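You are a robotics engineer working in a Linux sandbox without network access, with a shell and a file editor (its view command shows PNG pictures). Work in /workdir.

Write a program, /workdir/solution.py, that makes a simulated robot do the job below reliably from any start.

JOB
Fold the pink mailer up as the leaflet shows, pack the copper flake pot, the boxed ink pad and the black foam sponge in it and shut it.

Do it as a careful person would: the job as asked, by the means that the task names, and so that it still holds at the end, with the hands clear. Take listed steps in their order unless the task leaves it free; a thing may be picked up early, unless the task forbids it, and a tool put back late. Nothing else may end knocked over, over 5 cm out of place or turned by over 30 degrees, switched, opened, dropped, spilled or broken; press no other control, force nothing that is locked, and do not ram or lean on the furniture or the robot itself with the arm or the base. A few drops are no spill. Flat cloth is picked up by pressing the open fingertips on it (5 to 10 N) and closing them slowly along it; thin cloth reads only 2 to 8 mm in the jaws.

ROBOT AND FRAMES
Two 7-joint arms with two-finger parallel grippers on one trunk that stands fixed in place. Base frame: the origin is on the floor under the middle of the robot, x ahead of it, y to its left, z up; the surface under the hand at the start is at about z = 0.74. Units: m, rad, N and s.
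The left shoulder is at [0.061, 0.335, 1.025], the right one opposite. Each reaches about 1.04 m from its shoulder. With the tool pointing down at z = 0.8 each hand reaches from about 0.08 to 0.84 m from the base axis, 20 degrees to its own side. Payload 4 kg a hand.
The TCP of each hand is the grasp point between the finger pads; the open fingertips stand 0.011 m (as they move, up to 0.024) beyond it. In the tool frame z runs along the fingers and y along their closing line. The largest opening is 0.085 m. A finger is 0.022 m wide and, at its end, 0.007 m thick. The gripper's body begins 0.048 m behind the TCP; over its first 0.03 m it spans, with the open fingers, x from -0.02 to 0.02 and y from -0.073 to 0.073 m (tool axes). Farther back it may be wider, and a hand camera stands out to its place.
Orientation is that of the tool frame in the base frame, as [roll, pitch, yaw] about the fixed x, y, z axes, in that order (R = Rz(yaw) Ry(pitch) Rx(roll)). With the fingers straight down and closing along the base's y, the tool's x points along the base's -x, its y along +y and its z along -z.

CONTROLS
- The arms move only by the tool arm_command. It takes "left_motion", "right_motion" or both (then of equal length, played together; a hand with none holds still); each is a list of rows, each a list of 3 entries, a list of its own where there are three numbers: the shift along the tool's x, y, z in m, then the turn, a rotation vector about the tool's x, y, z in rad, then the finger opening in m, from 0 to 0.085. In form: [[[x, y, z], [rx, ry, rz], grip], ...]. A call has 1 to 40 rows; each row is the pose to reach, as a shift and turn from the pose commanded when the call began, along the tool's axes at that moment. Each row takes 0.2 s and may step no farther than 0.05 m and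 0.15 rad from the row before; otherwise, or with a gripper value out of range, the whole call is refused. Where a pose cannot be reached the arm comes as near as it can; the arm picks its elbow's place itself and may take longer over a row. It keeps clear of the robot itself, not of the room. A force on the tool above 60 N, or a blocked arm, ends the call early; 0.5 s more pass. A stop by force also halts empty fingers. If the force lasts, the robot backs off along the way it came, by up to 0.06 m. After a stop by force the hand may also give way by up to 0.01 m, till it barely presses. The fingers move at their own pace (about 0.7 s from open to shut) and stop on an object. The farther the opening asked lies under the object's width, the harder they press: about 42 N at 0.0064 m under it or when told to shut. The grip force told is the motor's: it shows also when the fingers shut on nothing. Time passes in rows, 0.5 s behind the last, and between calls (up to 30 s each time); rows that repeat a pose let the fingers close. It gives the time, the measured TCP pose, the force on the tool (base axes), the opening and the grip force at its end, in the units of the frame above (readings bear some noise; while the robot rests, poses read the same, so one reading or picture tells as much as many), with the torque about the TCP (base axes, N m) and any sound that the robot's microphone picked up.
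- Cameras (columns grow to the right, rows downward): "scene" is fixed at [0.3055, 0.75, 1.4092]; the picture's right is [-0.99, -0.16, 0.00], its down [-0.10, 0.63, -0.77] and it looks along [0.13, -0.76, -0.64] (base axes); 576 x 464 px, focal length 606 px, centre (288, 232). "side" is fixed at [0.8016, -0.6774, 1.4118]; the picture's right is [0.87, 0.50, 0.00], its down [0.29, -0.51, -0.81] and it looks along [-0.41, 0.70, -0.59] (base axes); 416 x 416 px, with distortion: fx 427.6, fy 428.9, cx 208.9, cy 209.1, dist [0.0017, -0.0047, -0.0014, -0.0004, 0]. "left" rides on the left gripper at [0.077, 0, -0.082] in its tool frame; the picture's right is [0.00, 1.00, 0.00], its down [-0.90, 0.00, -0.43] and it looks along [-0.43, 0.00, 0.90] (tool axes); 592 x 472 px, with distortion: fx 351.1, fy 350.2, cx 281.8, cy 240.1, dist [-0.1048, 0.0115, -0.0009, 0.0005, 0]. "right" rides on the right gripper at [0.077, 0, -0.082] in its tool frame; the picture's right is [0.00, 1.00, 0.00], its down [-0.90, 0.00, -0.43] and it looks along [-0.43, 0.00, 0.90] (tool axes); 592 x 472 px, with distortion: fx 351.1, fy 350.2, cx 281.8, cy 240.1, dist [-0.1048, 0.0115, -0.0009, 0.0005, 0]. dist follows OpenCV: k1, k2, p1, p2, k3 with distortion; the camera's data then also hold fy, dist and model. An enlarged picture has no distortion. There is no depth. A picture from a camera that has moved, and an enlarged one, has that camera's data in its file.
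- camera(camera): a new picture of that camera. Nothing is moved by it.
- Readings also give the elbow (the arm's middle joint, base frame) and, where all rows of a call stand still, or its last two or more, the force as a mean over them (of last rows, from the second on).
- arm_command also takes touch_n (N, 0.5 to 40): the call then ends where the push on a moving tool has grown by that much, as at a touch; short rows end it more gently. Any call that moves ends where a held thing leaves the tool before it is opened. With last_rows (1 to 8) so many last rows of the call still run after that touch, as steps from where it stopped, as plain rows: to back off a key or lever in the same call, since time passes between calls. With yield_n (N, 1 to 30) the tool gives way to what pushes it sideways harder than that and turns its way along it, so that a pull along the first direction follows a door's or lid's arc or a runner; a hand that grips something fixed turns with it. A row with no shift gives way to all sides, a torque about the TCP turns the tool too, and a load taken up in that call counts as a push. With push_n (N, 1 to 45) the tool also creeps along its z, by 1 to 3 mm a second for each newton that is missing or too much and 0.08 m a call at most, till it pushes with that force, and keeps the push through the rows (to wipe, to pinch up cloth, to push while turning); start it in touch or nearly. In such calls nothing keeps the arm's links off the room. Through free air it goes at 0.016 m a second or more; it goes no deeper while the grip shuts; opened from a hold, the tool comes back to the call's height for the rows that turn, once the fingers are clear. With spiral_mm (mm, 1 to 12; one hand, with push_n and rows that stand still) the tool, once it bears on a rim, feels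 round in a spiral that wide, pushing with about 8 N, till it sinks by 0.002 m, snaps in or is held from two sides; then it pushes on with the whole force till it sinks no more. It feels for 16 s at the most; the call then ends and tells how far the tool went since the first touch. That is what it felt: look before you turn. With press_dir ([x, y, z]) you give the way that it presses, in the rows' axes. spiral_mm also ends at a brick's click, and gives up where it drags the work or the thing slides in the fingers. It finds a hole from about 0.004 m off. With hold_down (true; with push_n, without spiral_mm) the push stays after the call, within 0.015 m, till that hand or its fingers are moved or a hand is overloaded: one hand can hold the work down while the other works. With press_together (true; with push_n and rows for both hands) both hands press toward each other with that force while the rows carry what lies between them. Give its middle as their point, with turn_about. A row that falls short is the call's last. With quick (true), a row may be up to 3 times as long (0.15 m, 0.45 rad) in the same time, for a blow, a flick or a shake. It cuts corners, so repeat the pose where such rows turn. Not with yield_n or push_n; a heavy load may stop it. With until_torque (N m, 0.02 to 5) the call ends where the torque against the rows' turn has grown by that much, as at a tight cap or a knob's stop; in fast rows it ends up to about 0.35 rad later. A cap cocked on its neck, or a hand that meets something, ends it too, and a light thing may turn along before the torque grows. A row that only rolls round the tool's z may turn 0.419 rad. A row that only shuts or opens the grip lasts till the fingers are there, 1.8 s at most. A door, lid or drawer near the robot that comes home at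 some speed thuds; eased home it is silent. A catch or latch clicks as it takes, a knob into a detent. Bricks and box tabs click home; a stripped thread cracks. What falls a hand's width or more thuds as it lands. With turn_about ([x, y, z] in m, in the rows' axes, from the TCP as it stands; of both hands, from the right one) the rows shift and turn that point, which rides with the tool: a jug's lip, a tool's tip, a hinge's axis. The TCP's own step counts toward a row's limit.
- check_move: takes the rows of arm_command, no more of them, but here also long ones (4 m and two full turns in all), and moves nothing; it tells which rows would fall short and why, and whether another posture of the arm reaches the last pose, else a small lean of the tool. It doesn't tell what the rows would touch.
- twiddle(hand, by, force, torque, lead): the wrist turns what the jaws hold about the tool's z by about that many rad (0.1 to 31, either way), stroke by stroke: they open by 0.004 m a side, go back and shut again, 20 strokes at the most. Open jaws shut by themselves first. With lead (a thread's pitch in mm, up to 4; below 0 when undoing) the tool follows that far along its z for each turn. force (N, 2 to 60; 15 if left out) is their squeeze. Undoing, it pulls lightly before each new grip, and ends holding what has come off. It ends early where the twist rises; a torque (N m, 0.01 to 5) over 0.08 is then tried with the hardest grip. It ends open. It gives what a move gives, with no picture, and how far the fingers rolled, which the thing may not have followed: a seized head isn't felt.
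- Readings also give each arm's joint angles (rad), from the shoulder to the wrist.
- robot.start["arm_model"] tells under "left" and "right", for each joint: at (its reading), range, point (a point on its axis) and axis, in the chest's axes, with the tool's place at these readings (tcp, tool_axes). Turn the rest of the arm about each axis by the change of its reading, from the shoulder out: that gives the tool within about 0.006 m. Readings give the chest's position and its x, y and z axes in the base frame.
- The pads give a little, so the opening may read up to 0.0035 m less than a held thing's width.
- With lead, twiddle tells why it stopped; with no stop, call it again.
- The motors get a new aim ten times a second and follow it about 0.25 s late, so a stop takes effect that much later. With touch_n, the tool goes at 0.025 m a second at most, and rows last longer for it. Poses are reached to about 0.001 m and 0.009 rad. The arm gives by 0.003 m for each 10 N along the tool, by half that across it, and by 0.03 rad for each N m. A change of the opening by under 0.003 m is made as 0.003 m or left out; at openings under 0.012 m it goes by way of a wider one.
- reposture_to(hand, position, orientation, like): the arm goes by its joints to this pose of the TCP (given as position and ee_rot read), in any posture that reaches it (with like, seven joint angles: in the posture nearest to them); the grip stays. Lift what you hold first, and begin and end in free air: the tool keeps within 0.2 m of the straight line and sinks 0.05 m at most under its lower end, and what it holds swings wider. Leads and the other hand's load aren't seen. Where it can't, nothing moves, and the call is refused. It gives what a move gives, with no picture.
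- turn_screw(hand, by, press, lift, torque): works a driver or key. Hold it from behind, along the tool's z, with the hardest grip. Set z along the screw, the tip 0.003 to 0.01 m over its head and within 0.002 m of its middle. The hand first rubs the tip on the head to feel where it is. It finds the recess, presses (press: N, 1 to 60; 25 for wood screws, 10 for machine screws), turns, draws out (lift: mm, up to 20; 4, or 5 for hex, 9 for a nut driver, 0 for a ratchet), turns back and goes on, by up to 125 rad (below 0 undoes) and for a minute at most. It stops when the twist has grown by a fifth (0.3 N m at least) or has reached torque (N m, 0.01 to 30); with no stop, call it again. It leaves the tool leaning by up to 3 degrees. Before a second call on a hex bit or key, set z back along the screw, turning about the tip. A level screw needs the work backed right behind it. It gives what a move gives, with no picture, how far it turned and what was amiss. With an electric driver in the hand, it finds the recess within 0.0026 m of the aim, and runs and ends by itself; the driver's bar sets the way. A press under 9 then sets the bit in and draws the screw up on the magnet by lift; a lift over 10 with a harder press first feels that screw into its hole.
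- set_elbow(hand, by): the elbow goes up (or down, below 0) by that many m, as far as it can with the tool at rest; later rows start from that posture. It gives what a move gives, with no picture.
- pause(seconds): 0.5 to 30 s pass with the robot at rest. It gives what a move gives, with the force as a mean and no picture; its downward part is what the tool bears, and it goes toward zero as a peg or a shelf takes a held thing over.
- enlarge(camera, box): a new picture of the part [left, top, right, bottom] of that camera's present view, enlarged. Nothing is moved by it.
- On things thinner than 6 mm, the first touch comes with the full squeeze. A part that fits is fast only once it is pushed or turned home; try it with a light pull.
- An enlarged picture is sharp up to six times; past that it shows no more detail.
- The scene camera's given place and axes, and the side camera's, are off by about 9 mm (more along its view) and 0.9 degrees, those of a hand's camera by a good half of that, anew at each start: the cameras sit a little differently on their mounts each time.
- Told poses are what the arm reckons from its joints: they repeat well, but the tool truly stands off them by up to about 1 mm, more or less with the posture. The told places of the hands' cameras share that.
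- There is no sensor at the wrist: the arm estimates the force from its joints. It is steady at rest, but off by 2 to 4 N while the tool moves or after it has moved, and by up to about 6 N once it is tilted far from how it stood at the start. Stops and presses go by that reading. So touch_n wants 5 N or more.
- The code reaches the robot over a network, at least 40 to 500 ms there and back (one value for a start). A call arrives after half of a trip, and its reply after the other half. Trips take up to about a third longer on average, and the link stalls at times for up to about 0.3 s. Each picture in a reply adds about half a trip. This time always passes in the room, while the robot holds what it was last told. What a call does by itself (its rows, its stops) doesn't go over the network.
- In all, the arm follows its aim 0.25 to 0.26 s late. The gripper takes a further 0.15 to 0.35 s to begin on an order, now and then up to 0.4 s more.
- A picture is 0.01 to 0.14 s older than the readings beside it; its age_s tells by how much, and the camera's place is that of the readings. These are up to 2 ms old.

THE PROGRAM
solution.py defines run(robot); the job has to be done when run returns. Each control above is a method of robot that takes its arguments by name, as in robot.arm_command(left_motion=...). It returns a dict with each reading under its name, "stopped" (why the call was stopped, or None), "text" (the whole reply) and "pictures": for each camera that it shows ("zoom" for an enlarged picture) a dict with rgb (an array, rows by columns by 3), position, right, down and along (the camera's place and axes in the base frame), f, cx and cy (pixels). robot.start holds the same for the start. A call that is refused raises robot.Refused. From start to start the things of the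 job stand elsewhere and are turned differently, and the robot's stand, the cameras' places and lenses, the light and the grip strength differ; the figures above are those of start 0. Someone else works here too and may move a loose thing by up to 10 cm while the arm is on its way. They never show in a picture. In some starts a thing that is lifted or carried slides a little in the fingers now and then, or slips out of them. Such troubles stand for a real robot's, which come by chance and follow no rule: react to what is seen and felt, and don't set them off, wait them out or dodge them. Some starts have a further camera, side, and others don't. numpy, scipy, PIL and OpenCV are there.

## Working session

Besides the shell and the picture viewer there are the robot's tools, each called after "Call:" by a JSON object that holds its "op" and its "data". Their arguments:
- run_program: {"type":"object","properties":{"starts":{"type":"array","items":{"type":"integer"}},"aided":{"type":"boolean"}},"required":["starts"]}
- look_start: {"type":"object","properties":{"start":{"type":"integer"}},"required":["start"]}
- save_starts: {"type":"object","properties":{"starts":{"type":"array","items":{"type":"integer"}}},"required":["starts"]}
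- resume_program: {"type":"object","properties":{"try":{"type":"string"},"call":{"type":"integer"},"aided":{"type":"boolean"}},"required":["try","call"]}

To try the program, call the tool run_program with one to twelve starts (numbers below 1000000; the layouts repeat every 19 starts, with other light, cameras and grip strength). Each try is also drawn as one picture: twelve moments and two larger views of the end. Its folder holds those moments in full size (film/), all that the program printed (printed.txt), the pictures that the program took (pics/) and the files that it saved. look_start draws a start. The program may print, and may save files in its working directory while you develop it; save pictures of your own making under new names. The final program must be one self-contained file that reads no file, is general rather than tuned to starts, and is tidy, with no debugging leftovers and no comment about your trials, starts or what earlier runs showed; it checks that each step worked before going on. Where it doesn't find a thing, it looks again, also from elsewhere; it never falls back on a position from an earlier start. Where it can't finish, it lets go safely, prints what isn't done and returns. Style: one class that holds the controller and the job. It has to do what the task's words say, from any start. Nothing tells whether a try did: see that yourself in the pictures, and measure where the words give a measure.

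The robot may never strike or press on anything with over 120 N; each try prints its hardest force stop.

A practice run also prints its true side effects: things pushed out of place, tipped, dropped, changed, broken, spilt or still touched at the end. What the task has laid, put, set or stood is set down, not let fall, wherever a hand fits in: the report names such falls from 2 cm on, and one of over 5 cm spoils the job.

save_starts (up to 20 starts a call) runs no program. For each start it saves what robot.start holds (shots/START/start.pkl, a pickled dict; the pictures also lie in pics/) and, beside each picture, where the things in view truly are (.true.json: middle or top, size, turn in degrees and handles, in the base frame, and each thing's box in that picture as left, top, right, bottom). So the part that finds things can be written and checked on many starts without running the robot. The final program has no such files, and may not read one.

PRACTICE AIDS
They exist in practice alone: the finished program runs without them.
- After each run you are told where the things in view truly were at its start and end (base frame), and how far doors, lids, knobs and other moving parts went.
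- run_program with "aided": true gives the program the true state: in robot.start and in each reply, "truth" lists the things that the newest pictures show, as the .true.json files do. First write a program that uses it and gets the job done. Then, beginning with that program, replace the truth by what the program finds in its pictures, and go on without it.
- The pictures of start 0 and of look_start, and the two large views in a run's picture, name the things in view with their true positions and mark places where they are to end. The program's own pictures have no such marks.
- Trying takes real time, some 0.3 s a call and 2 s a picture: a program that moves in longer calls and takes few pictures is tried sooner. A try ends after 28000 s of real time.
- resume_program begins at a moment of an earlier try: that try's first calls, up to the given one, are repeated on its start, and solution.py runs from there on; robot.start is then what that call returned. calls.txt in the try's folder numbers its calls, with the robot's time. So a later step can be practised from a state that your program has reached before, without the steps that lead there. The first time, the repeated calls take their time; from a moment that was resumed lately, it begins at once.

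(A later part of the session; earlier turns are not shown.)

```bash
cd /workdir && cat dev/st.py
```

```text
    # ---- goods

    @staticmethod
    def over_thing(place, height, closing, lean, width, grip):
        """The pose that grips a thing of that width along the direction closing, the hand leaning toward its camera."""
        turn = rot("z", closing - 90) @ rot("y", -lean) @ DOWN
        return A([*place, TABLE + height + 0.007]) - turn @ [0, 0, finger_length(width)], turn, grip

    def pick_up(self, kind, lean):
        """Find one of the goods afresh and grip it. Gives the hand and its closing direction."""
        thing = self.look_closer(self.goods.pop(kind)["middle"], kind) if kind in self.goods else None
        if thing is None:
            self.find_goods([kind])
            thing = self.goods[kind]
        place, width = thing["middle"], GOODS[kind][2]
        s = LEFT if place[1] > 0 else RIGHT
        corners = mailer_corners(*self.origin[:2], self.heading, self.folds)
        others = [good["middle"] for good in self.goods.values() if good is not thing] + list(corners[corners[:, 2] > TABLE + 0.02, :2])

        def merit(closing):
            reach = 0.04 * rot("z", closing)[:2, 0]
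            room = min([0.05] + [np.linalg.norm(place + way * reach - other) for way in (1, -1) for other in others])
            return room - 1e-5 * abs(s * (closing - 90) - 60)

        spins = (s * (thing["angle"] + A([0, 180] if kind == SPONGE else [0, 90, 180, 270])) + 20) % 360 - 20
        for closing in sorted((90 + s * spin for spin in spins if spin < 295), key=merit, reverse=True):
            pose = self.over_thing(place, 0, closing, lean, width, width + 0.028)
            if self.reaches({s: [self.raised(pose, 0.09), pose]}):
                break
        else:
            raise RuntimeError("the " + kind + " is out of reach")
        self.go(s, self.raised(pose, 0.09), self.raised(pose, 0.035))
        if not self.go(s, pose, step=0.01, touch_n=14):
            raise RuntimeError("a finger landed on something beside the " + kind)
        self.grip(s, width - (0.012 if kind == SPONGE else 0.009))
        self.note("picked", s)  #D
        if kind != SPONGE and self.opening(s) < self.aim[s][2] + 0.002:
            raise RuntimeError("the fingers missed the " + kind)
        self.picked = s, self.aim[s]
        return s, closing

    def set_down(self, s, pose, leeway):
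        """Lower what the hand holds until it stands, at most leeway short of the pose."""
        self.go(s, self.raised(pose, leeway + 0.008), step=0.02, carrying=True)
        self.go(s, self.raised(pose, -0.0005), step=0.01, carrying=True, touch_n=10)
        self.note("set", s)  #D
        if self.aim[s][0][2] > pose[0][2] + leeway:
            raise RuntimeError("something is in the way below")
        self.picked = None

    def in_the_way(self, place):
        """Whether the blank, as it is turned round, or a folding hand would sweep a place."""
        centres = (self.origin[:2], BENCH[:2], (min(self.origin[0], 0.45), 0))
        return any(np.linalg.norm(place - centre) < room for centre, room in zip(centres, (0.34, 0.42, 0.38)))

    def put_aside(self, kind):
        start = self.goods[kind]["middle"]
        spots = [A([x, np.sign(start[1]) * y]) for x in np.arange(0.36, 0.66, 0.02) for y in np.arange(0.4, 0.54, 0.02)]
        spots = [spot for spot in spots if not self.in_the_way(0.97 * spot) and free_table(self.overview, spot)
                 and all(np.linalg.norm(spot - good["middle"]) > 0.11 for name, good in self.goods.items() if name != kind)]
        if not spots:
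            raise RuntimeError("no room to put the " + kind + " aside")
        spot = min(spots, key=lambda spot: np.linalg.norm(spot - start))
        s, closing = self.pick_up(kind, 0)
        width = GOODS[kind][2]
        pose = self.over_thing(spot, 0, closing, 0, width, self.aim[s][2])
        self.go(s, self.raised(self.aim[s], 0.04), self.raised(pose, 0.04), step=0.02, carrying=True)
        self.set_down(s, pose, 0.015)
        self.let_go(s, width + 0.02, 0.09)
        del self.goods[kind]
        self.look_closer(spot, kind)

    def clear_table(self):
        if len(self.goods) < len(GOODS):
            self.find_goods(GOODS, self.overview)
        for kind in sorted(GOODS, key=lambda kind: -abs(self.goods[kind]["middle"][1])):
            if self.in_the_way(self.goods[kind]["middle"]):
                self.put_aside(kind)

    def table_is_clear(self):
        return all(kind in self.goods and not self.in_the_way(self.goods[kind]["middle"]) for kind in GOODS)

    def is_packed(self, kind):
        """Look into the mailer: the floor shows whether one more thing lies on it."""
        view, = self.photograph({LEFT: self.viewpoint(self.origin + self.axes @ [-0.01, 0, 0], tool(LEFT, 90, out=13), 0.37)})
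        grid = np.dstack([*(np.indices(FLOOR) - A(FLOOR)[:, None, None] / 2) / 1000, np.full(FLOOR, 0.02)])
        pixels = project(view, self.origin + grid @ self.axes.T)
        taken = (sample(view, "pink", pixels) < 0.14) & (sample(view, "clear", pixels) > 0.99)
        floor = cv2.morphologyEx(taken.astype(np.float32), cv2.MORPH_OPEN, np.ones((7, 7)))
        self.note("contents", view, floor)  #D
        self.park(LEFT)
        if floor.sum() > self.floor.sum() + 450:
            self.packed.add(kind)
        self.floor = floor
        return kind in self.packed

    def slot(self, kind):
        """The thing's own place in the mailer or, if that is taken, the freest one that the hand fits into."""
        own, length, width, lean = GOODS[kind]
        crowd = cv2.blur(self.floor, (int(1000 * width) + 16, int(1000 * length) + 8))
        u, v = (np.indices(FLOOR) - A(FLOOR)[:, None, None] / 2) / 1000
        fits = (u > length / 2 - 0.046) & (u < (0.049 - length / 2 if lean else -0.01)) & (np.abs(v) < 0.046 - width / 2)
        best = np.argmin(np.where(fits, np.maximum(crowd - 0.03, 0) + np.hypot(u - own[0], v - own[1]), np.inf))
        return A([u.flat[best], v.flat[best], 0.0]), crowd.flat[best] > 0.03

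    def pack(self, kind):
        *_, width, lean = GOODS[kind]
        spot, crowded = self.slot(kind)
        s, _ = self.pick_up(kind, lean)
        pose = self.over_thing((self.origin + self.axes @ spot)[:2], CARD, self.heading + 90, lean, width, self.aim[s][2])
        above = self.raised(pose, 0.085)
        beside = above[0] + self.axes @ [-0.02, s * 0.16, 0], *above[1:]
        self.go(s, self.raised(self.aim[s], 0.06), beside, above, step=0.03, carrying=True)
        self.set_down(s, pose, 0.035 if crowded else 0.015)
        if crowded and self.opening(s) > self.aim[s][2] + 0.002:
            self.packed.add(kind)
        self.grip(s, (width if kind == SPONGE else self.opening(s)) + 0.007)
        self.go(s, (*above[:2], self.aim[s][2]), (*beside[:2], self.aim[s][2]), step=0.02)

    # ---- folds

    def on_base(self, s, v, lean):
        """Both fingertips on the base, the hand leaning away from the front wall."""
        spin = (180 + s * self.heading + 42) % 360 - 42
        turn = rot("z", s * (np.clip(spin, -20, 295) - spin)) @ tool(s, 180, back=lean)
        return self.against([0.03, v, CARD], [0, 0, -1], turn, OPEN)

    def hold_base(self, s, pose):
        self.go(s, self.upright_over(s, pose, 0.14), self.raised(pose, 0.04), self.raised(pose, 0.005))
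        self.go(s, self.raised(pose, -0.008), step=0.006)
        self.bear_down(s, 42)

    def front_finger(self, s, lean, tilt=0.0):
        """The shut fingers' back toward the front wall, in the spin that suits this wrist."""
        return rot("y", lean) @ tool(s, 90 if 0 <= (90 + s * self.heading) % 360 < 200 else 270, out=tilt)

    def at_front_edge(self, s, v, angle, radius, height=-0.0015):
        a = np.radians(angle)
        return self.at([-0.0632 - radius * np.cos(a), v, height + radius * np.sin(a)], self.front_finger(s, 3), 0.0)

    def lift_front_edge(self, s, v):
        """Push on the front wall's cut edge and lift it by friction, so that a finger can get under."""
        tip = partial(self.at_front_edge, s, v)
        self.go(s, tip(0, 0.07, 0.12), tip(0, 0.07, 0.006))
        self.go(s, tip(0, 0.07), tip(0, 0.048), step=0.004)
        self.note("preload", s)  #D
        self.go(s, *[tip(a, 0.048) for a in range(5, 56, 10)], step=0.004)
        self.go(s, tip(55, 0.07), tip(40, 0.1), step=0.02)

    def front_sweep(self, s, v, tilt, to):
        """The way in behind the front wall, and the arc that pushes it round."""
        turn, start = self.front_finger(s, -25, tilt), self.folds["front"]
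        arc = [self.behind("front", (-0.107, v), {"front": a}, turn) for a in np.linspace(max(20, start - 25), to, 10)]
        if start < 45:
            way_in = [self.against([u, v, z], [0, 0, -1], turn, 0.0) for u, z in ((-0.135, 0.04), (-0.133, 0.0005), (-0.112, 0.0005))]
        else:
            way_in = [(arc[0][0] + self.axes @ [-0.02, 0, z], *arc[0][1:]) for z in (0.05, 0.01)]
        return [self.upright_over(s, way_in[0], 0.08), *way_in], arc

    def plan_front(self, lean, to):
        """Which hand pushes the front wall, where along it and how tilted, and the pose of the hand that holds the base."""
        first = RIGHT if (self.origin + self.axes @ [0.3, 0, 0])[1] > 0 else LEFT
        for less, tilt, side, s in product((0, 7), (0, 20, -20, 35, -35), (1, -1), (first, -first)):
            v, hold = side * s * 0.035, self.on_base(-s, side * s * 0.015, lean - less)
            way_in, arc = self.front_sweep(s, v, tilt, to)
            lift = [self.at_front_edge(s, v, 0, 0.07, height) for height in (0.12, 0) if self.folds["front"] < 6]
            if self.reaches({-s: [self.upright_over(-s, hold, 0.14), self.raised(hold, 0.04), hold], s: lift + way_in + arc[::3]}):
                self.note("plan", s, v, tilt)  #D
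                return s, v, tilt, hold
        raise RuntimeError("the front wall is out of reach")

    def push_front(self, lean, to):
        s, v, tilt, hold = self.plan_front(lean, to)
        self.hold_base(-s, hold)
        if self.folds["front"] < 6:
            self.lift_front_edge(s, v)
            self.locate({"front": 12}, [s])
            if self.folds["front"] < 4.5:
                raise RuntimeError("the front wall's edge did not lift")
        way_in, arc = self.front_sweep(s, v, tilt, to)
        self.go(s, *way_in[:2])
        self.go(s, *way_in[2:], *arc, step=0.015)
        self.note("pushed", s)  #D
        self.go(s, *arc[-2:0:-1], self.raised(arc[1], 0.06), step=0.02)
        self.ease_off(-s)

    def front_grip(self, s, v, slant, fold, grip=0.0, gap=0.0):
        return self.astride(s, "front", (-0.085, s * v), {"front": fold}, slant, grip, gap)

    def pinch_front(self, s, v, slant, fold):
        """Take the front wall by its faces, as a handle; that stands it up and draws the base along."""
        pose = partial(self.front_grip, s, v, slant, fold)
        self.origin = self.origin - 0.045 * (np.cos(np.radians(self.folds["front"])) - np.cos(np.radians(fold))) * self.axes[:, 0]
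        self.go(s, self.raised(pose(0.05, 0.05), 0.04), pose(0.05, 0.05), pose(0.05))
        self.pinch(s)
        return pose

    def pinch(self, s):
        self.grip(s, 0.0)
        if not 0.001 < self.opening(s) < 0.007:
            raise RuntimeError("the fingers did not close on the card")

    def slide_to(self, s, pose, origin):
        """Slide the mailer, held in pose(), to origin and turn it square to the robot."""
        start, heading, stops = self.origin, self.heading, []
        for k in np.linspace(0, 1, 2 + int(abs(heading) / 5))[1:]:
            self.origin, self.heading = start + min(2 * k, 1) * (origin - start), heading * (1 - k)
            stops.append(pose())
        self.go(s, *stops, step=0.015, pace=0.08)

    def plan_handle(self):
        """A hand, a place on the front wall and a slant in which it can take the wall and turn the mailer square."""
        first = LEFT if self.heading > 0 else RIGHT
        for slant, s in product((0, 20, -20), (first, -first)):
            v = 0.03 if slant >= 0 else -0.03
            pose = self.front_grip(s, v, slant, 88)
            if s * self.heading > -100 and self.reaches({s: [self.raised(pose, 0.1), pose]}):
                self.note("plan", s, v, slant)  #D
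                return s, v, slant
        raise RuntimeError("the front wall is out of reach")

    def square_up(self, x):
        s, v, slant = self.plan_handle()
        self.slide_to(s, self.pinch_front(s, v, slant, 88), A([x, 0, TABLE]))
        self.let_go(s)

    def recentre(self):
        """Bring the open mailer back to the bench if it has been pushed askew."""
        if self.folds["lid"] < 20 and (abs(self.heading) > 9 or np.linalg.norm(self.origin - BENCH) > 0.04):
            self.square_up(BENCH[0])
            self.locate()

    def is_square(self):
        return abs(self.heading) < 8 and abs(self.origin[1]) < 0.03 and self.origin[0] < 0.5

    def crease_back(self, s=RIGHT):
        """One hand tips the blank by its front wall, so that the other can take the back wall and fold it."""
        def pose(fold, grip=0.0, gap=0.0, roll=0.0):
            return self.rolled(self.astride(s, "back", (0.1, s * 0.082), {"back": fold}, 62, grip, gap), -s, roll)

        level = self.pinch_front(-s, 0.04, 0, 88)()
        ready = pose(0, 0.05, 0.08, 17)
        self.move({-s: [self.rolled(level, -s, 17)], s: [self.raised(ready, 0.1)]})
        self.go(s, ready, pose(0, 0.05, 0, 17))
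        self.pinch(s)
        for fold, roll in ((15, 17), (30, 11), (45, 5), (60, 0)):
            self.move({s: [pose(fold, roll=roll)], -s: [self.rolled(level, -s, roll)]}, pace=0.07)
        self.let_go(-s)
        self.park(-s)
        self.go(s, pose(75), pose(90))
        self.slide_to(s, lambda: pose(90), BENCH)
        self.go(s, *map(pose, np.linspace(90, 138, 6)), step=0.02)
        self.note("back", s)  #D
        self.go(s, *map(pose, np.linspace(130, 75, 6)))
        self.let_go(s, distance=0.08)
        self.park(s)
        self.settle_arms()

    def push_ear(self, s, wall, upright):
        """Push an ear right round against its wall, so that it stays square when it springs back."""
        ear = (wall + " ear", s)

        def pose(fold):
            if wall == "front":
                u, out, back = -0.09, np.interp(fold, [-60, 20], [0, 48]), np.interp(fold, [-60, 20, 175], [0, 15, 20])
            else:
                u, out, back = 0.086, np.interp(fold, [0, 175], [60, 56]), np.interp(fold, [0, 175], [0, -12])
            return self.behind(ear, (u, s * 0.127), {wall: upright, ear: fold}, tool(s, 20, out, back))

        first = min(self.folds[ear] - 30, 30)
        self.go(s, self.raised(self.drawn_back(pose(first), 0.06), 0.03), self.drawn_back(pose(first), 0.06), pose(first))
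        self.go(s, *map(pose, np.linspace(first, 178, 15)), step=0.02)
        self.note("ear", s)  #D
        self.go(s, pose(150), pose(120), pose(90), self.drawn_back(pose(80), 0.07), step=0.02)

    def fold_front_ear(self, s):
        self.slide_to(-s, self.pinch_front(-s, 0.06, 10, 85), BENCH)
        self.push_ear(s, "front", 85)
        self.let_go(-s)

    def lid_pose(self, s, fold, grip=0.0, gap=0.0):
        """The hand astride the lid's side; the lid's own crease gives a little as the back wall is raised by it."""
        folds = {"back": fold, "lid": np.interp(fold, [55, 87], [0, 3.5])}
        return self.astride(s, "lid", (0.196, s * 0.05), folds, 60, grip, gap)

    def hold_lid(self, s, to):
        self.recentre()
        start = self.folds["back"] + 0.5 * self.folds["lid"]
        ready = self.lid_pose(s, start, 0.06, 0.11)
        self.go(s, self.raised(ready, 0.05), ready, self.lid_pose(s, start, 0.06))
        self.pinch(s)
        self.go(s, *[self.lid_pose(s, fold) for fold in np.linspace(start, to, 4)], step=0.02)
        self.slide_to(s, lambda: self.lid_pose(s, to), BENCH)

    def fold_back_ear(self, s):
        self.hold_lid(-s, 75)
        self.push_ear(s, "back", 75)
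        self.let_go(-s, distance=0.11)

    def side_finger(self, s, point, lean, grip=0.0):
        """The pose with the inner fingertip at point and the hand leaning outward."""
        return self.at(point, tool(s, 0 if grip else 10, out=lean), grip, (0, -s * (grip / 2 + 0.003), 0))

    @staticmethod
    def side_spot(s, outer, curl):
        """Where a fingertip bears on the inner wall as the side is rolled."""
        frame, shift = panel_frame(("inner", s), {("outer", s): outer, ("top", s): curl / 2, ("inner", s): curl / 2})
        return frame @ [-0.012, s * 0.2, -0.003] + shift

    def side_astride(self, s, curl):
        point, lean = self.side_spot(s, 90, curl), np.interp(curl, [50, 90, 135, 180], [58, 36, 14, 0])
        return self.side_finger(s, point, lean, (0.098 - s * point[1]) / np.cos(np.radians(lean)) - 0.006)

    def sweep_side(self, s):
        """Sweep the flat side s up and over until the jaws are astride it; the other hand tips the blank to let a finger under."""
        level = self.aim[-s]
        ready, under = (self.side_finger(s, [-0.012, s * v, 0.012], 52) for v in (0.245, 0.2))
        arc = [self.side_finger(s, self.side_spot(s, a, a / 2), 52) for a in (22, 36, 50)]
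        arc += [self.side_finger(s, self.side_spot(s, 50 + 38 * k, 25 + 25 * k), 52 + 6 * k, 0.012 + 0.045 * k) for k in np.linspace(0, 1, 10)]
        self.move({-s: [self.rolled(level, -s, 7)], s: [self.raised(ready, 0.08), ready]})
        self.go(s, under, step=0.02)
        self.move({-s: [level], s: arc[:1]}, step=0.015)
        self.go(s, *arc[1:], step=0.02)

    def catch_side(self, s, curl):
        """Get the jaws astride a side that is already curled, and stand it up."""
        pose, slack = self.side_astride(s, curl), np.clip(90 - self.folds["outer", s], 0, 42)
        arc = [self.rolled((*pose[:2], pose[2] + 0.012 * k), s, slack * k, 0.0935) for k in np.linspace(1, 0, 5)]
        ready = self.drawn_back(arc[0], 0.06)
        self.go(s, self.raised(ready, 0.06), ready)
        self.go(s, *arc, step=0.02)

    def roll_side(self, s):
        curl = min(self.folds["top", s] + self.folds["inner", s] - 15, 145)
        if curl < 45:
            self.sweep_side(s)
        else:
            self.catch_side(s, curl)
        self.note("side88")  #D
        self.go(-s, self.lid_pose(-s, 87), step=0.01)
        self.go(s, *[self.side_astride(s, curl) for curl in np.linspace(max(curl, 55), 150, 20)])
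        self.note("side180")  #D

    def clamp_pose(self, s, height, grip):
        """The jaws deep astride a rolled side wall, pitched so that the palm lies over its top."""
        return *self.at([0.026, s * 0.0902, height], tool(s, 0, back=-35), 0.0)[:2], grip

    def press_tabs(self, s):
        """Squeeze the wall flush, then ease the jaws and let the palm press its tabs down into their slots."""
        self.grip(s, 0.003)
        self.grip(s, 0.0075)
        self.go(s, self.clamp_pose(s, 0.005, 0.0075), step=0.003)
        for newtons in (37, 44, 50, 55, 55, 55, 55, 55):
            latched = self.clicks
            self.bear_down(s, newtons)
            self.go(s, *[self.aim[s]] * 8)
            if latched:
                break
        self.note("seat", s)  #D
        self.go(s, self.clamp_pose(s, 0.017, 0.0075), step=0.01)

    def prop_front(self, s):
        """Leave the lid to push the front wall upright, or its ear would hold up the clamped side wall's top."""
        def pose(u):
            return self.against([u, -s * 0.03, 0.052], [1, 0, 0], tool(s, 0, out=52, back=-10), 0.0)

        held, ready = self.aim[s], self.drawn_back(pose(-0.08), 0.08)
        self.let_go(s, distance=0.11)
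        clear = self.aim[s]
        self.go(s, self.raised(ready, 0.08), ready, pose(-0.08))
        self.go(s, pose(-0.03), step=0.005, touch_n=20)
        self.note("prop", s)  #D
        self.go(s, pose(-0.08), self.drawn_back(pose(-0.08), 0.15), clear, (*held[:2], clear[2]))
        self.pinch(s)

    def fold_side(self, s):
        self.hold_lid(-s, 72)
        self.clicks = 0
        self.roll_side(s)
        self.go(s, self.clamp_pose(s, 0.019, 0.04), self.clamp_pose(s, 0.021, 0.02), step=0.01)
        self.press_tabs(s)
        for _ in range(2):
            if not self.clicks:
                self.grip(s, 0.003)
                self.prop_front(-s)
                self.press_tabs(s)
        self.let_go(s, 0.035, 0.08)
        self.let_go(-s, distance=0.11)

    def push_tuck(self, s):
        def pose(fold):
            return self.behind("tuck", (0.272, s * 0.03), {"back": 87, "lid": 3.5, "tuck": fold}, tool(s, 90, out=15))

        self.go(s, self.raised(pose(-25), 0.06), pose(-25))
        self.go(s, *map(pose, np.linspace(-25, 118, 10)), step=0.02)
        self.go(s, pose(90), pose(60), self.raised(pose(45), 0.04), step=0.02)

    def pinch_wing(self, s, folds):
        """One finger leads the wing round while the other backs the lid, until the two are pinched flat."""
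        lid, corner = panel_frame("lid", folds)
        turn = lid @ rot("y", 90) @ tool(s, 90, out=75)

        def pose(fold):
            a = np.radians(fold)
            inward, aside = 0.04 * np.sin(a) - 0.004 * np.cos(a), 0.04 * np.cos(a) + 0.003 * np.sin(a)
            grip = max(inward, 0.0) + 0.001
            return self.at(lid @ [0.183, s * (0.082 + aside), min(inward, 0) + grip / 2 - 0.001] + corner, turn, grip if grip > 0.012 else 0.0)

        ready = self.drawn_back(pose(-30), 0.05)
        self.go(s, self.raised(ready, 0.12), ready, pose(-30))
        self.go(s, *map(pose, np.linspace(-30, 100, 14)), *map(pose, np.linspace(105, 175, 15)), step=0.02)
        self.grip(s, 0.0)
        self.note("wing", s)  #D
        self.go(s, *map(pose, np.linspace(165, 80, 8)), self.drawn_back(pose(80), 0.04), step=0.02)

    def fold_tuck_and_wing(self):
        self.settle_arms()
        self.hold_lid(LEFT, 87)
        self.push_tuck(RIGHT)
        self.park(RIGHT)
        self.pinch_wing(RIGHT, {"back": 87, "lid": 3.5})
        self.let_go(LEFT, distance=0.11)

    def steady_box(self, s):
        """Two fingertips press on the outer edge of a side wall's top, clear of the lid's way."""
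        self.recentre()
        pose = self.at([-0.003, s * 0.099, 0.0655], tool(s, 270, out=15), 0.075)
        self.go(s, self.raised(pose, 0.1), self.raised(pose, 0.008))
        self.go(s, self.raised(pose, -0.006), step=0.005)
        self.bear_down(s, 38)

    def fold_last_wing(self):
        self.steady_box(RIGHT)
        self.pinch_wing(LEFT, {"back": self.folds["back"], "lid": self.folds["lid"]})
        self.ease_off(RIGHT)

    def over_corner(self, s, lid, tuck, on_tuck, on_lid):
        """One fingertip on the tuck flap and the other on the lid, at these distances from their crease."""
        folds = {"back": 89, "lid": lid, "tuck": tuck}
        front, back = (frame @ [0.2295 + distance, s * 0.03, 0] + shift
                       for (frame, shift), distance in ((panel_frame("tuck", folds), on_tuck), (panel_frame("lid", folds), -on_lid)))
        span = back - front
        lean, grip = min(np.degrees(np.arctan2(-span[2], span[0])), np.interp(lid, [5, 35], [0, 20])), np.linalg.norm(span)
        return self.at(front + rot("y", lean) @ [grip / 2, 0, 0], tool(s, 270, back=lean), grip)

    def shut_lid(self, s=LEFT):
        """The open jaws ride on the corner of lid and tuck flap, and steer the flap in behind the front wall."""
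        def press(lid):
            frame, shift = panel_frame("lid", {"back": 89, "lid": lid})
            return self.at(frame @ [0.195, s * 0.03, 0] + shift - [0.032, 0, 0], tool(s, 270), 0.06)

        self.steady_box(-s)
        ajar, slack = self.folds["back"] + self.folds["lid"] - 89, min(self.folds["tuck"], 55)
        stages = [(ajar, slack - 14, 0.02), (ajar + 4, slack + 8, 0.02), (ajar + 8, 70, 0.02), (max(ajar + 8, 18), 75, 0.02),
                  (max(ajar + 5, 30), 88, 0.028), (max(ajar, 38), 108, 0.036), (46, 118, 0.04), (56, 118, 0.04)]
        poses = [self.over_corner(s, lid, tuck, 0.037, on_lid) for lid, tuck, on_lid in stages]
        poses += [self.over_corner(s, *stage, 0.04) for stage in ((63, 118, 0.035), (69, 110, 0.026), (77, 102, 0.015))]
        self.go(s, self.raised(poses[0], 0.06), poses[0])
        self.go(s, *poses[1:], step=0.005, pace=0.05)
        self.note("lid75")  #D
        self.go(s, press(80), press(86), press(93), step=0.006)
        self.note("home")  #D
        self.go(s, self.raised(press(90), 0.05), step=0.01)
        self.ease_off(-s)

    # ---- the job

    def steps(self):
        """The steps in their order: name, action, the folds it should leave and any further check."""
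        yield "clear room round the blank", self.clear_table, {}, self.table_is_clear
        yield "raise the front wall", partial(self.push_front, 16, 125), {"front": 62}
        yield "turn the blank square", lambda: self.square_up(np.clip(self.origin[0], 0.39, 0.45)), {}, self.is_square
        yield "crease the front wall", partial(self.push_front, 30, 170), {"front": 84, **{("front ear", s): -36 for s in HAND}}
        yield "raise the back wall", self.crease_back, {"back": 60}
        for wall, fold in (("front", self.fold_front_ear), ("back", self.fold_back_ear)):
            for s in HAND:
                yield f"fold the {HAND[s]} {wall} ear", partial(fold, s), {(wall + " ear", s): 90}
        for s in (RIGHT, LEFT):
            rolled = {"front": 89, "back": 88, ("outer", s): 90, ("top", s): 89, ("inner", s): 91}
            yield f"roll the {HAND[s]} side wall", partial(self.fold_side, s), rolled
        for kind in GOODS:
            yield "pack the " + kind, partial(self.pack, kind), {}, partial(self.is_packed, kind)
        yield "fold the tuck flap and the right wing", self.fold_tuck_and_wing, {"tuck": 56, ("wing", RIGHT): 98}
        yield "fold the left wing", self.fold_last_wing, {("wing", LEFT): 98}
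        shut = {"back": 89, "lid": 90, "tuck": 89, ("wing", LEFT): 95, ("wing", RIGHT): 95}
        yield "shut the lid", self.shut_lid, shut, lambda: self.folds["back"] + self.folds["lid"] > 175

    def attempt(self, name, action, folds, check=lambda: True):
        """Do a step, look whether it worked, and do it again if not."""
        for _ in range(4):
            try:
                action()
                self.locate(folds)
            except self.troubles as trouble:
                print(f"While trying to {name}: {trouble}")
                self.back_off()
                self.locate(folds)
            if all(self.folds[panel] > fold - 11 for panel, fold in folds.items() if fold > 0) and check():
                return
            self.note("again")  #D
        raise RuntimeError("could not " + name)

    def run(self):
        steps = list(self.steps())
        try:
            self.survey()
            while steps:
                self.note("step", steps[0][0])  #D
                self.attempt(*steps[0])
                del steps[0]
            print("The mailer is folded, packed and shut.")
        except self.troubles as trouble:
            self.note("abort")  #D
            with suppress(*self.troubles):
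                self.back_off()
            print(f"Stopped: {trouble}. Not done: " + "; ".join(step[0] for step in steps))
```

```bash
cd /workdir && cat dev/body.py
```

```text
class Job:
    def __init__(self, robot):
        self.robot = robot
        self.reply = robot.start
        self.aim = {s: (*self.measured(s), float(np.clip(self.opening(s), 0, OPEN))) for s in HAND}
        self.mounts = {s: np.zeros(6) for s in HAND}
        self.origin, self.heading = BENCH, 0.0
        self.folds = {name: 0.0 for name in PANELS if name != "base"}
        self.overview = []
        self.goods = {}  # those on the table, as last seen
        self.picked = None  # the hand that carries one, and the pose it was taken in
        self.packed = set()
        self.floor = np.zeros(FLOOR, np.float32)  # where the mailer's floor is taken
        self.clicks = 0
        self.troubles = (RuntimeError, robot.Refused)

    # ---- arms

    def measured(self, s):
        angles = self.reply[HAND[s] + "_ee_rot"]
        return A(self.reply[HAND[s] + "_position"]), Rotation.from_euler("xyz", angles).as_matrix()

    def opening(self, s):
        return self.reply[HAND[s] + "_opening"]

    def force(self, s):
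        return A(self.reply[HAND[s] + "_wrist_force"])

    @staticmethod
    def swing_and_spin(s, turn):
        """Split an orientation into its lean and a spin within the wrist's range."""
        axis = np.cross([0, 0, -1.0], turn[:, 2])
        size = np.linalg.norm(axis)
        swing = axis * (np.arctan2(size, -turn[2, 2]) / size if size > 1e-9 else 0)
        flat = cv2.Rodrigues(swing)[0].T @ turn @ DOWN
        spin = np.degrees(np.arctan2(flat[1, 0], flat[0, 0]))
        return swing, s * ((s * spin + 45) % 360 - 45)

    def rows(self, s, stops, step, pace):
        """Poses from the present aim through the stops, at most step and pace apart."""
        poses, last = [], self.aim[s]
        for stop in stops:
            (swing0, spin0), (swing1, spin1) = (self.swing_and_spin(s, p[1]) for p in (last, stop))
            angle = np.linalg.norm(swing1 - swing0) + np.radians(abs(spin1 - spin0))
            count = int(max(np.linalg.norm(stop[0] - last[0]) / step, angle / pace)) + 1
            for k in np.arange(1, count + 1) / count:
                turn = cv2.Rodrigues(swing0 + k * (swing1 - swing0))[0] @ rot("z", spin0 + k * (spin1 - spin0)) @ DOWN
                poses.append((last[0] + k * (stop[0] - last[0]), turn, stop[2]))
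            last = stop
        return poses

    def motions(self, paths):
        """Each hand's poses as the rows of a command."""
        def row(aim, place, turn, grip):
            return [(aim[1].T @ (place - aim[0])).tolist(), Rotation.from_matrix(aim[1].T @ turn).as_rotvec().tolist(), float(grip)]

        return {HAND[s] + "_motion": [row(self.aim[s], *pose) for pose in path] for s, path in paths.items()}

    def reaches(self, stops):
        """Whether the hands could go through their stops, one hand after the other."""
        paths = {s: self.rows(s, own, 0.25, 0.7) for s, own in stops.items()}
        length, waited = sum(map(len, paths.values())), 0
        for s, path in paths.items():
            paths[s] = ([self.aim[s]] * waited + path + path[-1:] * length)[:length]
            waited += len(path)
        try:
            return "short" not in self.robot.check_move(**self.motions(paths))["text"]
        except self.robot.Refused:
            return False

    def move(self, stops, step=0.04, pace=0.12, carrying=False, **options):
        """Lead each hand through its stops. Tells whether it got there without the touch asked for.

        Card that slides off the fingers reads as a lost load, which ends a move only when carrying.
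        """
        hitches = 0
        while stops:
            paths = {s: self.rows(s, own, step, pace) for s, own in stops.items()}
            length, before = min(40, max(map(len, paths.values()))), dict(self.aim)
            parts = {s: (path + path[-1:] * length)[:length] for s, path in paths.items()}
            self.reply = self.robot.arm_command(**self.motions(parts), **options)
            self.aim.update({s: part[-1] for s, part in parts.items()})
            text = self.reply["text"]
            self.clicks += sum(line.count("click") for line in text.splitlines() if line.startswith("heard"))
            hitch = re.search(r"(?:stopped in|out of reach.*?) row (\d+).*", text)
            if not hitch and not self.reply["stopped"]:
                stops = {s: path[length:] for s, path in paths.items() if path[length:]}
                continue
            row, reason = (int(hitch[1]), hitch[0]) if hitch else (length, str(self.reply["stopped"]))
            for s in HAND if self.reply["stopped"] else paths:
                self.aim[s] = (*self.measured(s), paths[s][min(row, len(paths[s])) - 1][2] if s in paths else before[s][2])
            slid, short = "held thing" in reason, re.search(r"short by ([\d.]+) m", reason)
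            hitches += 1
            if "touch_n" in options and not slid and not short:
                return False
            if slid and carrying:
                self.picked = None
            if hitches > 8 or not (slid and not carrying or short and float(short[1]) < 0.02):
                raise RuntimeError(reason)
            stops = {s: paths[s][min(row, len(paths[s])) - slid:] if s in paths else [before[s]] * slid for s in HAND}
            stops = {s: own for s, own in stops.items() if own}
        return True

    def go(self, s, *stops, **options):
        return self.move({s: stops}, **options)

    def grip(self, s, grip):
        self.go(s, *[(*self.aim[s][:2], grip)] * 4)

    def let_go(self, s, grip=0.04, distance=0.06):
        self.grip(s, grip)
        self.go(s, self.drawn_back(self.aim[s], distance))

    def way_out(self, s):
        """Stops that take a hand straight up, then out to its own side."""
        return [self.raised(self.aim[s], max(0.0, 1.0 - self.aim[s][0][2])), (A([0.42, s * 0.36, 1.02]), tool(s, 90), self.aim[s][2])]

    def park(self, *sides):
        self.move({s: self.way_out(s) for s in sides})

    def settle_arms(self):
        """Give both arms the posture from which the wrists have most room."""
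        for s in HAND:
            place, turn = A([0.42, s * 0.36, 1.02]), tool(s, 90)
            self.reply = self.robot.reposture_to(
                hand=HAND[s], position=place.tolist(), orientation=Rotation.from_matrix(turn).as_euler("xyz").tolist(),
                like=[0.0, 0.25, 0.0, 1.6, 0.0, 1.3, 1.5])
            self.aim[s] = (place, turn, self.aim[s][2])

    def back_off(self):
        """Set down what is carried, let go of the card and clear both hands."""
        if self.picked:
            (s, pose), self.picked = self.picked, None
            with suppress(*self.troubles):
                self.go(s, self.raised(self.aim[s], max(0.0, 0.87 - self.aim[s][0][2])), self.raised(pose, 0.1), step=0.02)
                self.set_down(s, pose, 0.03)
        for s in HAND:
            with suppress(*self.troubles):
                if self.aim[s][0][2] < 0.98:
                    self.let_go(s, float(np.clip(self.opening(s) + 0.012, 0.025, OPEN)), 0.08)
        for s in HAND:
            with suppress(*self.troubles):
                self.park(s)
        self.settle_arms()

    def bear_down(self, s, newtons):
        """Lower a hand that is in touch until it presses with about that force."""
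        for _ in range(4):
            missing = newtons - np.linalg.norm(self.force(s))
            if missing < 3:
                break
            self.go(s, self.raised(self.aim[s], -min(missing / 2800, 0.012)), step=0.006)

    def ease_off(self, s):
        """Take the load off a pressing hand, then lift it and set it upright."""
        pose = (*self.measured(s), self.aim[s][2])
        self.go(s, self.raised(pose, 0.005), self.raised(pose, 0.02), step=0.01)
        self.go(s, self.raised(pose, 0.04), self.upright_over(s, pose, 0.14))

    # ---- poses, given in the mailer's frame

    @property
    def axes(self):
        return rot("z", self.heading)

    def at(self, tip, turn, grip, offset=(0, 0, 0)):
        """The pose that puts the middle of the fingertips (plus offset, in tool axes) at tip."""
        turn = self.axes @ turn
        return self.origin + self.axes @ A(tip, float) - turn @ (A(offset) + [0, 0, finger_length(grip)]), turn, grip

    def against(self, point, way, turn, grip):
        """The pose in which the fingertips, pushing along way, just reach point."""
        way = A(way, float)
        return self.at(A(point) - way * finger_reach(turn, grip, way), turn, grip)

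    def behind(self, panel, uv, folds, turn):
        """The shut fingertips on the outer face of a panel, at its flat coordinates uv."""
        frame, shift = panel_frame(panel, folds)
        return self.against(frame @ [*uv, 0] + shift, frame[:, 2], turn, 0.0)

    def astride(self, s, panel, uv, folds, slant, grip, gap=0.0):
        """The fingertips either side of a wall at uv, come from its free edge and slant degrees from side s."""
        axis = PANELS[panel][2]
        frame, shift = panel_frame(panel, folds)
        z = -np.cos(np.radians(slant)) * np.cross([0, 0, 1.0], axis) - np.sin(np.radians(slant)) * A([0, s, 0])
        y = A([0, 0, -s * axis[1]])
        return *self.at(frame @ (A([*uv, CARD / 2]) - gap * z) + shift, frame @ np.c_[np.cross(y, z), y, z], 0.0)[:2], grip

    def rolled(self, pose, s, degrees, v=0.145):
        """A pose tipped toward side s, round a line on the table that far from the mailer's middle."""
        turn = self.axes @ rot("x", -s * degrees) @ self.axes.T
        pivot = self.origin + self.axes @ [0, s * v, 0]
        return pivot + turn @ (pose[0] - pivot), turn @ pose[1], pose[2]

    @staticmethod
    def raised(pose, height):
        return pose[0] + [0, 0, height], pose[1], pose[2]

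    def upright_over(self, s, pose, height):
        return pose[0] + [0, 0, height], rot("z", self.swing_and_spin(s, pose[1])[1]) @ DOWN, pose[2]

    @staticmethod
    def drawn_back(pose, distance):
        return pose[0] - distance * pose[1][:, 2], pose[1], pose[2]

    # ---- looking

    @staticmethod
    def viewpoint(target, turn, distance):
        """The pose from which the hand's camera sees target that far off, clear of the fingers."""
        return A(target) - turn @ (A([0.077, 0, -0.082]) + distance * A([-0.22, 0, 0.975])), turn, 0.0

    def photograph(self, poses, via=False):
        """Views from these poses of the hands, which may go by way of their parking places."""
        self.move({s: self.way_out(s) * via + [pose, pose] for s, pose in poses.items()})
        views = [dict(read_picture(self.robot.camera(camera=HAND[s])["pictures"][HAND[s]]), side=s) for s in poses]
        return [remounted(view, self.mounts[view["side"]]) for view in views]

    def overlook(self, x, y=0.22, distance=0.5):
        lean = np.interp(x, [0.37, 0.65], [8, -16])
        return self.photograph({s: self.viewpoint([x, s * y, TABLE], tool(s, 0, back=lean), distance) for s in HAND})

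    def measure_blank(self, rows):
        """Find the flat blank, and learn from its outline how the hands' cameras sit on their mounts."""
        self.settle_arms()
        views = [view for x in rows for view in self.overlook(x)]
        x, y, heading = search_mailer(views, BENCH[:2], {}, range(-180, 180, 5))
        middle = A([x, y, TABLE]) + rot("z", heading) @ [0.05, 0, 0]
        self.park(LEFT, RIGHT)
        for s in HAND:
            for yaw in (0, 90, 180):
                views += self.photograph({s: self.viewpoint(middle, tool(s, yaw, out=15, back=-8), 0.36)})
            self.park(s)

        def scene(values):
            corners = mailer_corners(*values[:3], {})
            return [(remounted(view, values[3:9] if view["side"] == LEFT else values[9:]), corners) for view in views]

        spreads = A([0.02, 0.02, 5] + ([0.005] * 3 + [0.01] * 3) * 2)
        values, met = fit_outline(scene, [x, y, heading] + [0] * 12, spreads, (24, 14, 8, 5, 4))
        self.note("survey", met, values)  #D
        if met < 0.8:
            raise RuntimeError("its outline does not fit")
        self.origin, self.heading = A([*values[:2], TABLE]), (values[2] + 180) % 360 - 180
        self.mounts = {LEFT: values[3:9], RIGHT: values[9:]}
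        self.overview = [view for view, _ in scene(values)[:4]]

    def survey(self):
        for rows in ((0.37, 0.57), (0.43, 0.63), (0.32, 0.5)):
            try:
                return self.measure_blank(rows)
            except self.troubles as trouble:
                print(f"While looking for the flat blank: {trouble}")
        raise RuntimeError("the flat blank was not found")

    def fit_mailer(self, views, place, folds):
        """The share of the outline met, and the place and folds that meet it best, starting from those given."""
        def scene(values):
            corners = mailer_corners(*values[:3], dict(zip(folds, values[3:])))
            return [(view, corners) for view in views]

        spreads = A([0.015, 0.015, 5] + [2 if abs(angle) < 4 else 6 for angle in folds.values()])
        values, met = fit_outline(scene, [*place, *folds.values()], spreads, (24, 14, 8, 5, 4))
        return met, values

    def locate(self, expected=(), sides=tuple(HAND)):
        """Measure the mailer's place and folds; expected names those that should have changed."""
        guesses = [{**self.folds, **{name: self.folds[name] + share * (fold - self.folds[name]) for name, fold in dict(expected).items()}}
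                   for share in ((1, 0, 0.5) if expected else (1,))]
        for lean, distance in ((38, 0.42), (24, 0.5), (50, 0.45)):
            corners = mailer_corners(*self.origin[:2], self.heading, guesses[0])
            middle = (corners.min(0) + corners.max(0)) / 2
            middle[2], back = TABLE + 0.03, np.interp(middle[0], [0.53, 0.7], [0, -20])
            views = self.photograph({s: self.viewpoint(middle, tool(s, 90, lean, back), distance) for s in sides}, via=True)
            fits = []
            for folds in guesses:
                if not fits or fits[0][0] < 0.95:
                    fits.append(self.fit_mailer(views, (*self.origin[:2], self.heading), folds))
            if max(fit[0] for fit in fits) < 0.75:
                headings = self.heading + np.arange(-60, 61, 6)
                fits += [self.fit_mailer(views, search_mailer(views, self.origin[:2], folds, headings), folds) for folds in guesses[:2]]
            met, values = max(fits, key=lambda fit: fit[0])
            folds = dict(zip(self.folds, values[3:]))
            others = better_folds(views, values[:3], folds) if len(views) > 1 else folds
            if others != folds:
                met, values = max((met, values), self.fit_mailer(views, values[:3], others), key=lambda fit: fit[0])
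            self.note("locate", met, values, views)  #D
            if met > 0.65:
                self.origin, self.heading = A([*values[:2], TABLE]), (values[2] + 180) % 360 - 180
                self.folds = dict(zip(self.folds, values[3:]))
                self.park(*sides)
                return
        raise RuntimeError("the mailer was not recognised")

    def look_closer(self, place, kind=None):
        """The thing nearest to a place, seen from just above it, or None."""
        for distance in (0.24, 0.4, 0.24, 0.24):
            s = LEFT if place[1] > 0 else RIGHT
            if self.aim[-s][0][2] < 1.0 or s * self.aim[-s][0][1] > -0.3:
                self.park(-s)
            view, = self.photograph({s: self.viewpoint([*place, TABLE + 0.015], tool(s, 90, out=5), distance)})
            things = [thing for thing in find_things(view) if kind in (None, thing["kind"])]
            thing = min(things, key=lambda thing: np.linalg.norm(thing["middle"] - place), default=None)
            self.note("thing", thing, view)  #D
            if thing is None or np.linalg.norm(thing["middle"] - place) > 0.14:
                if distance > 0.3:
                    break
            elif distance < 0.3 and np.linalg.norm(thing["middle"] - place) < 0.025:
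                self.goods[thing["kind"]] = thing
                return thing
            else:
                place = thing["middle"]
        return None

    def find_goods(self, kinds, views=()):
        """Search the table, in the views given and then in new ones, until these goods are found."""
        for row in (None, (0.37,), (0.57,), (0.3, 0.3, 0.38), (0.5, 0.3, 0.38), (0.65, 0.3, 0.38), (0.4, 0.5, 0.38), (0.6, 0.5, 0.38)):
            if row:
                self.park(LEFT, RIGHT)
                views = self.overlook(*row)
            tried = []
            for thing in sorted((thing for view in views for thing in find_things(view)), key=lambda thing: thing["middle"][0]):
                place = thing["middle"]
                known = tried + [good["middle"] for good in self.goods.values()]
                inside = all(np.abs((place - self.origin[:2]) @ self.axes[:2, :2]) < [0.06, 0.095])
                near = np.hypot(place[0], abs(place[1]) - 0.2) < 0.75
                if near and not inside and all(np.linalg.norm(place - other) > 0.035 for other in known):
                    tried.append(place)
                    self.look_closer(place)
                if set(kinds) <= set(self.goods):
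                    return
        raise RuntimeError("not found: " + ", ".join(set(kinds) - set(self.goods)))
```

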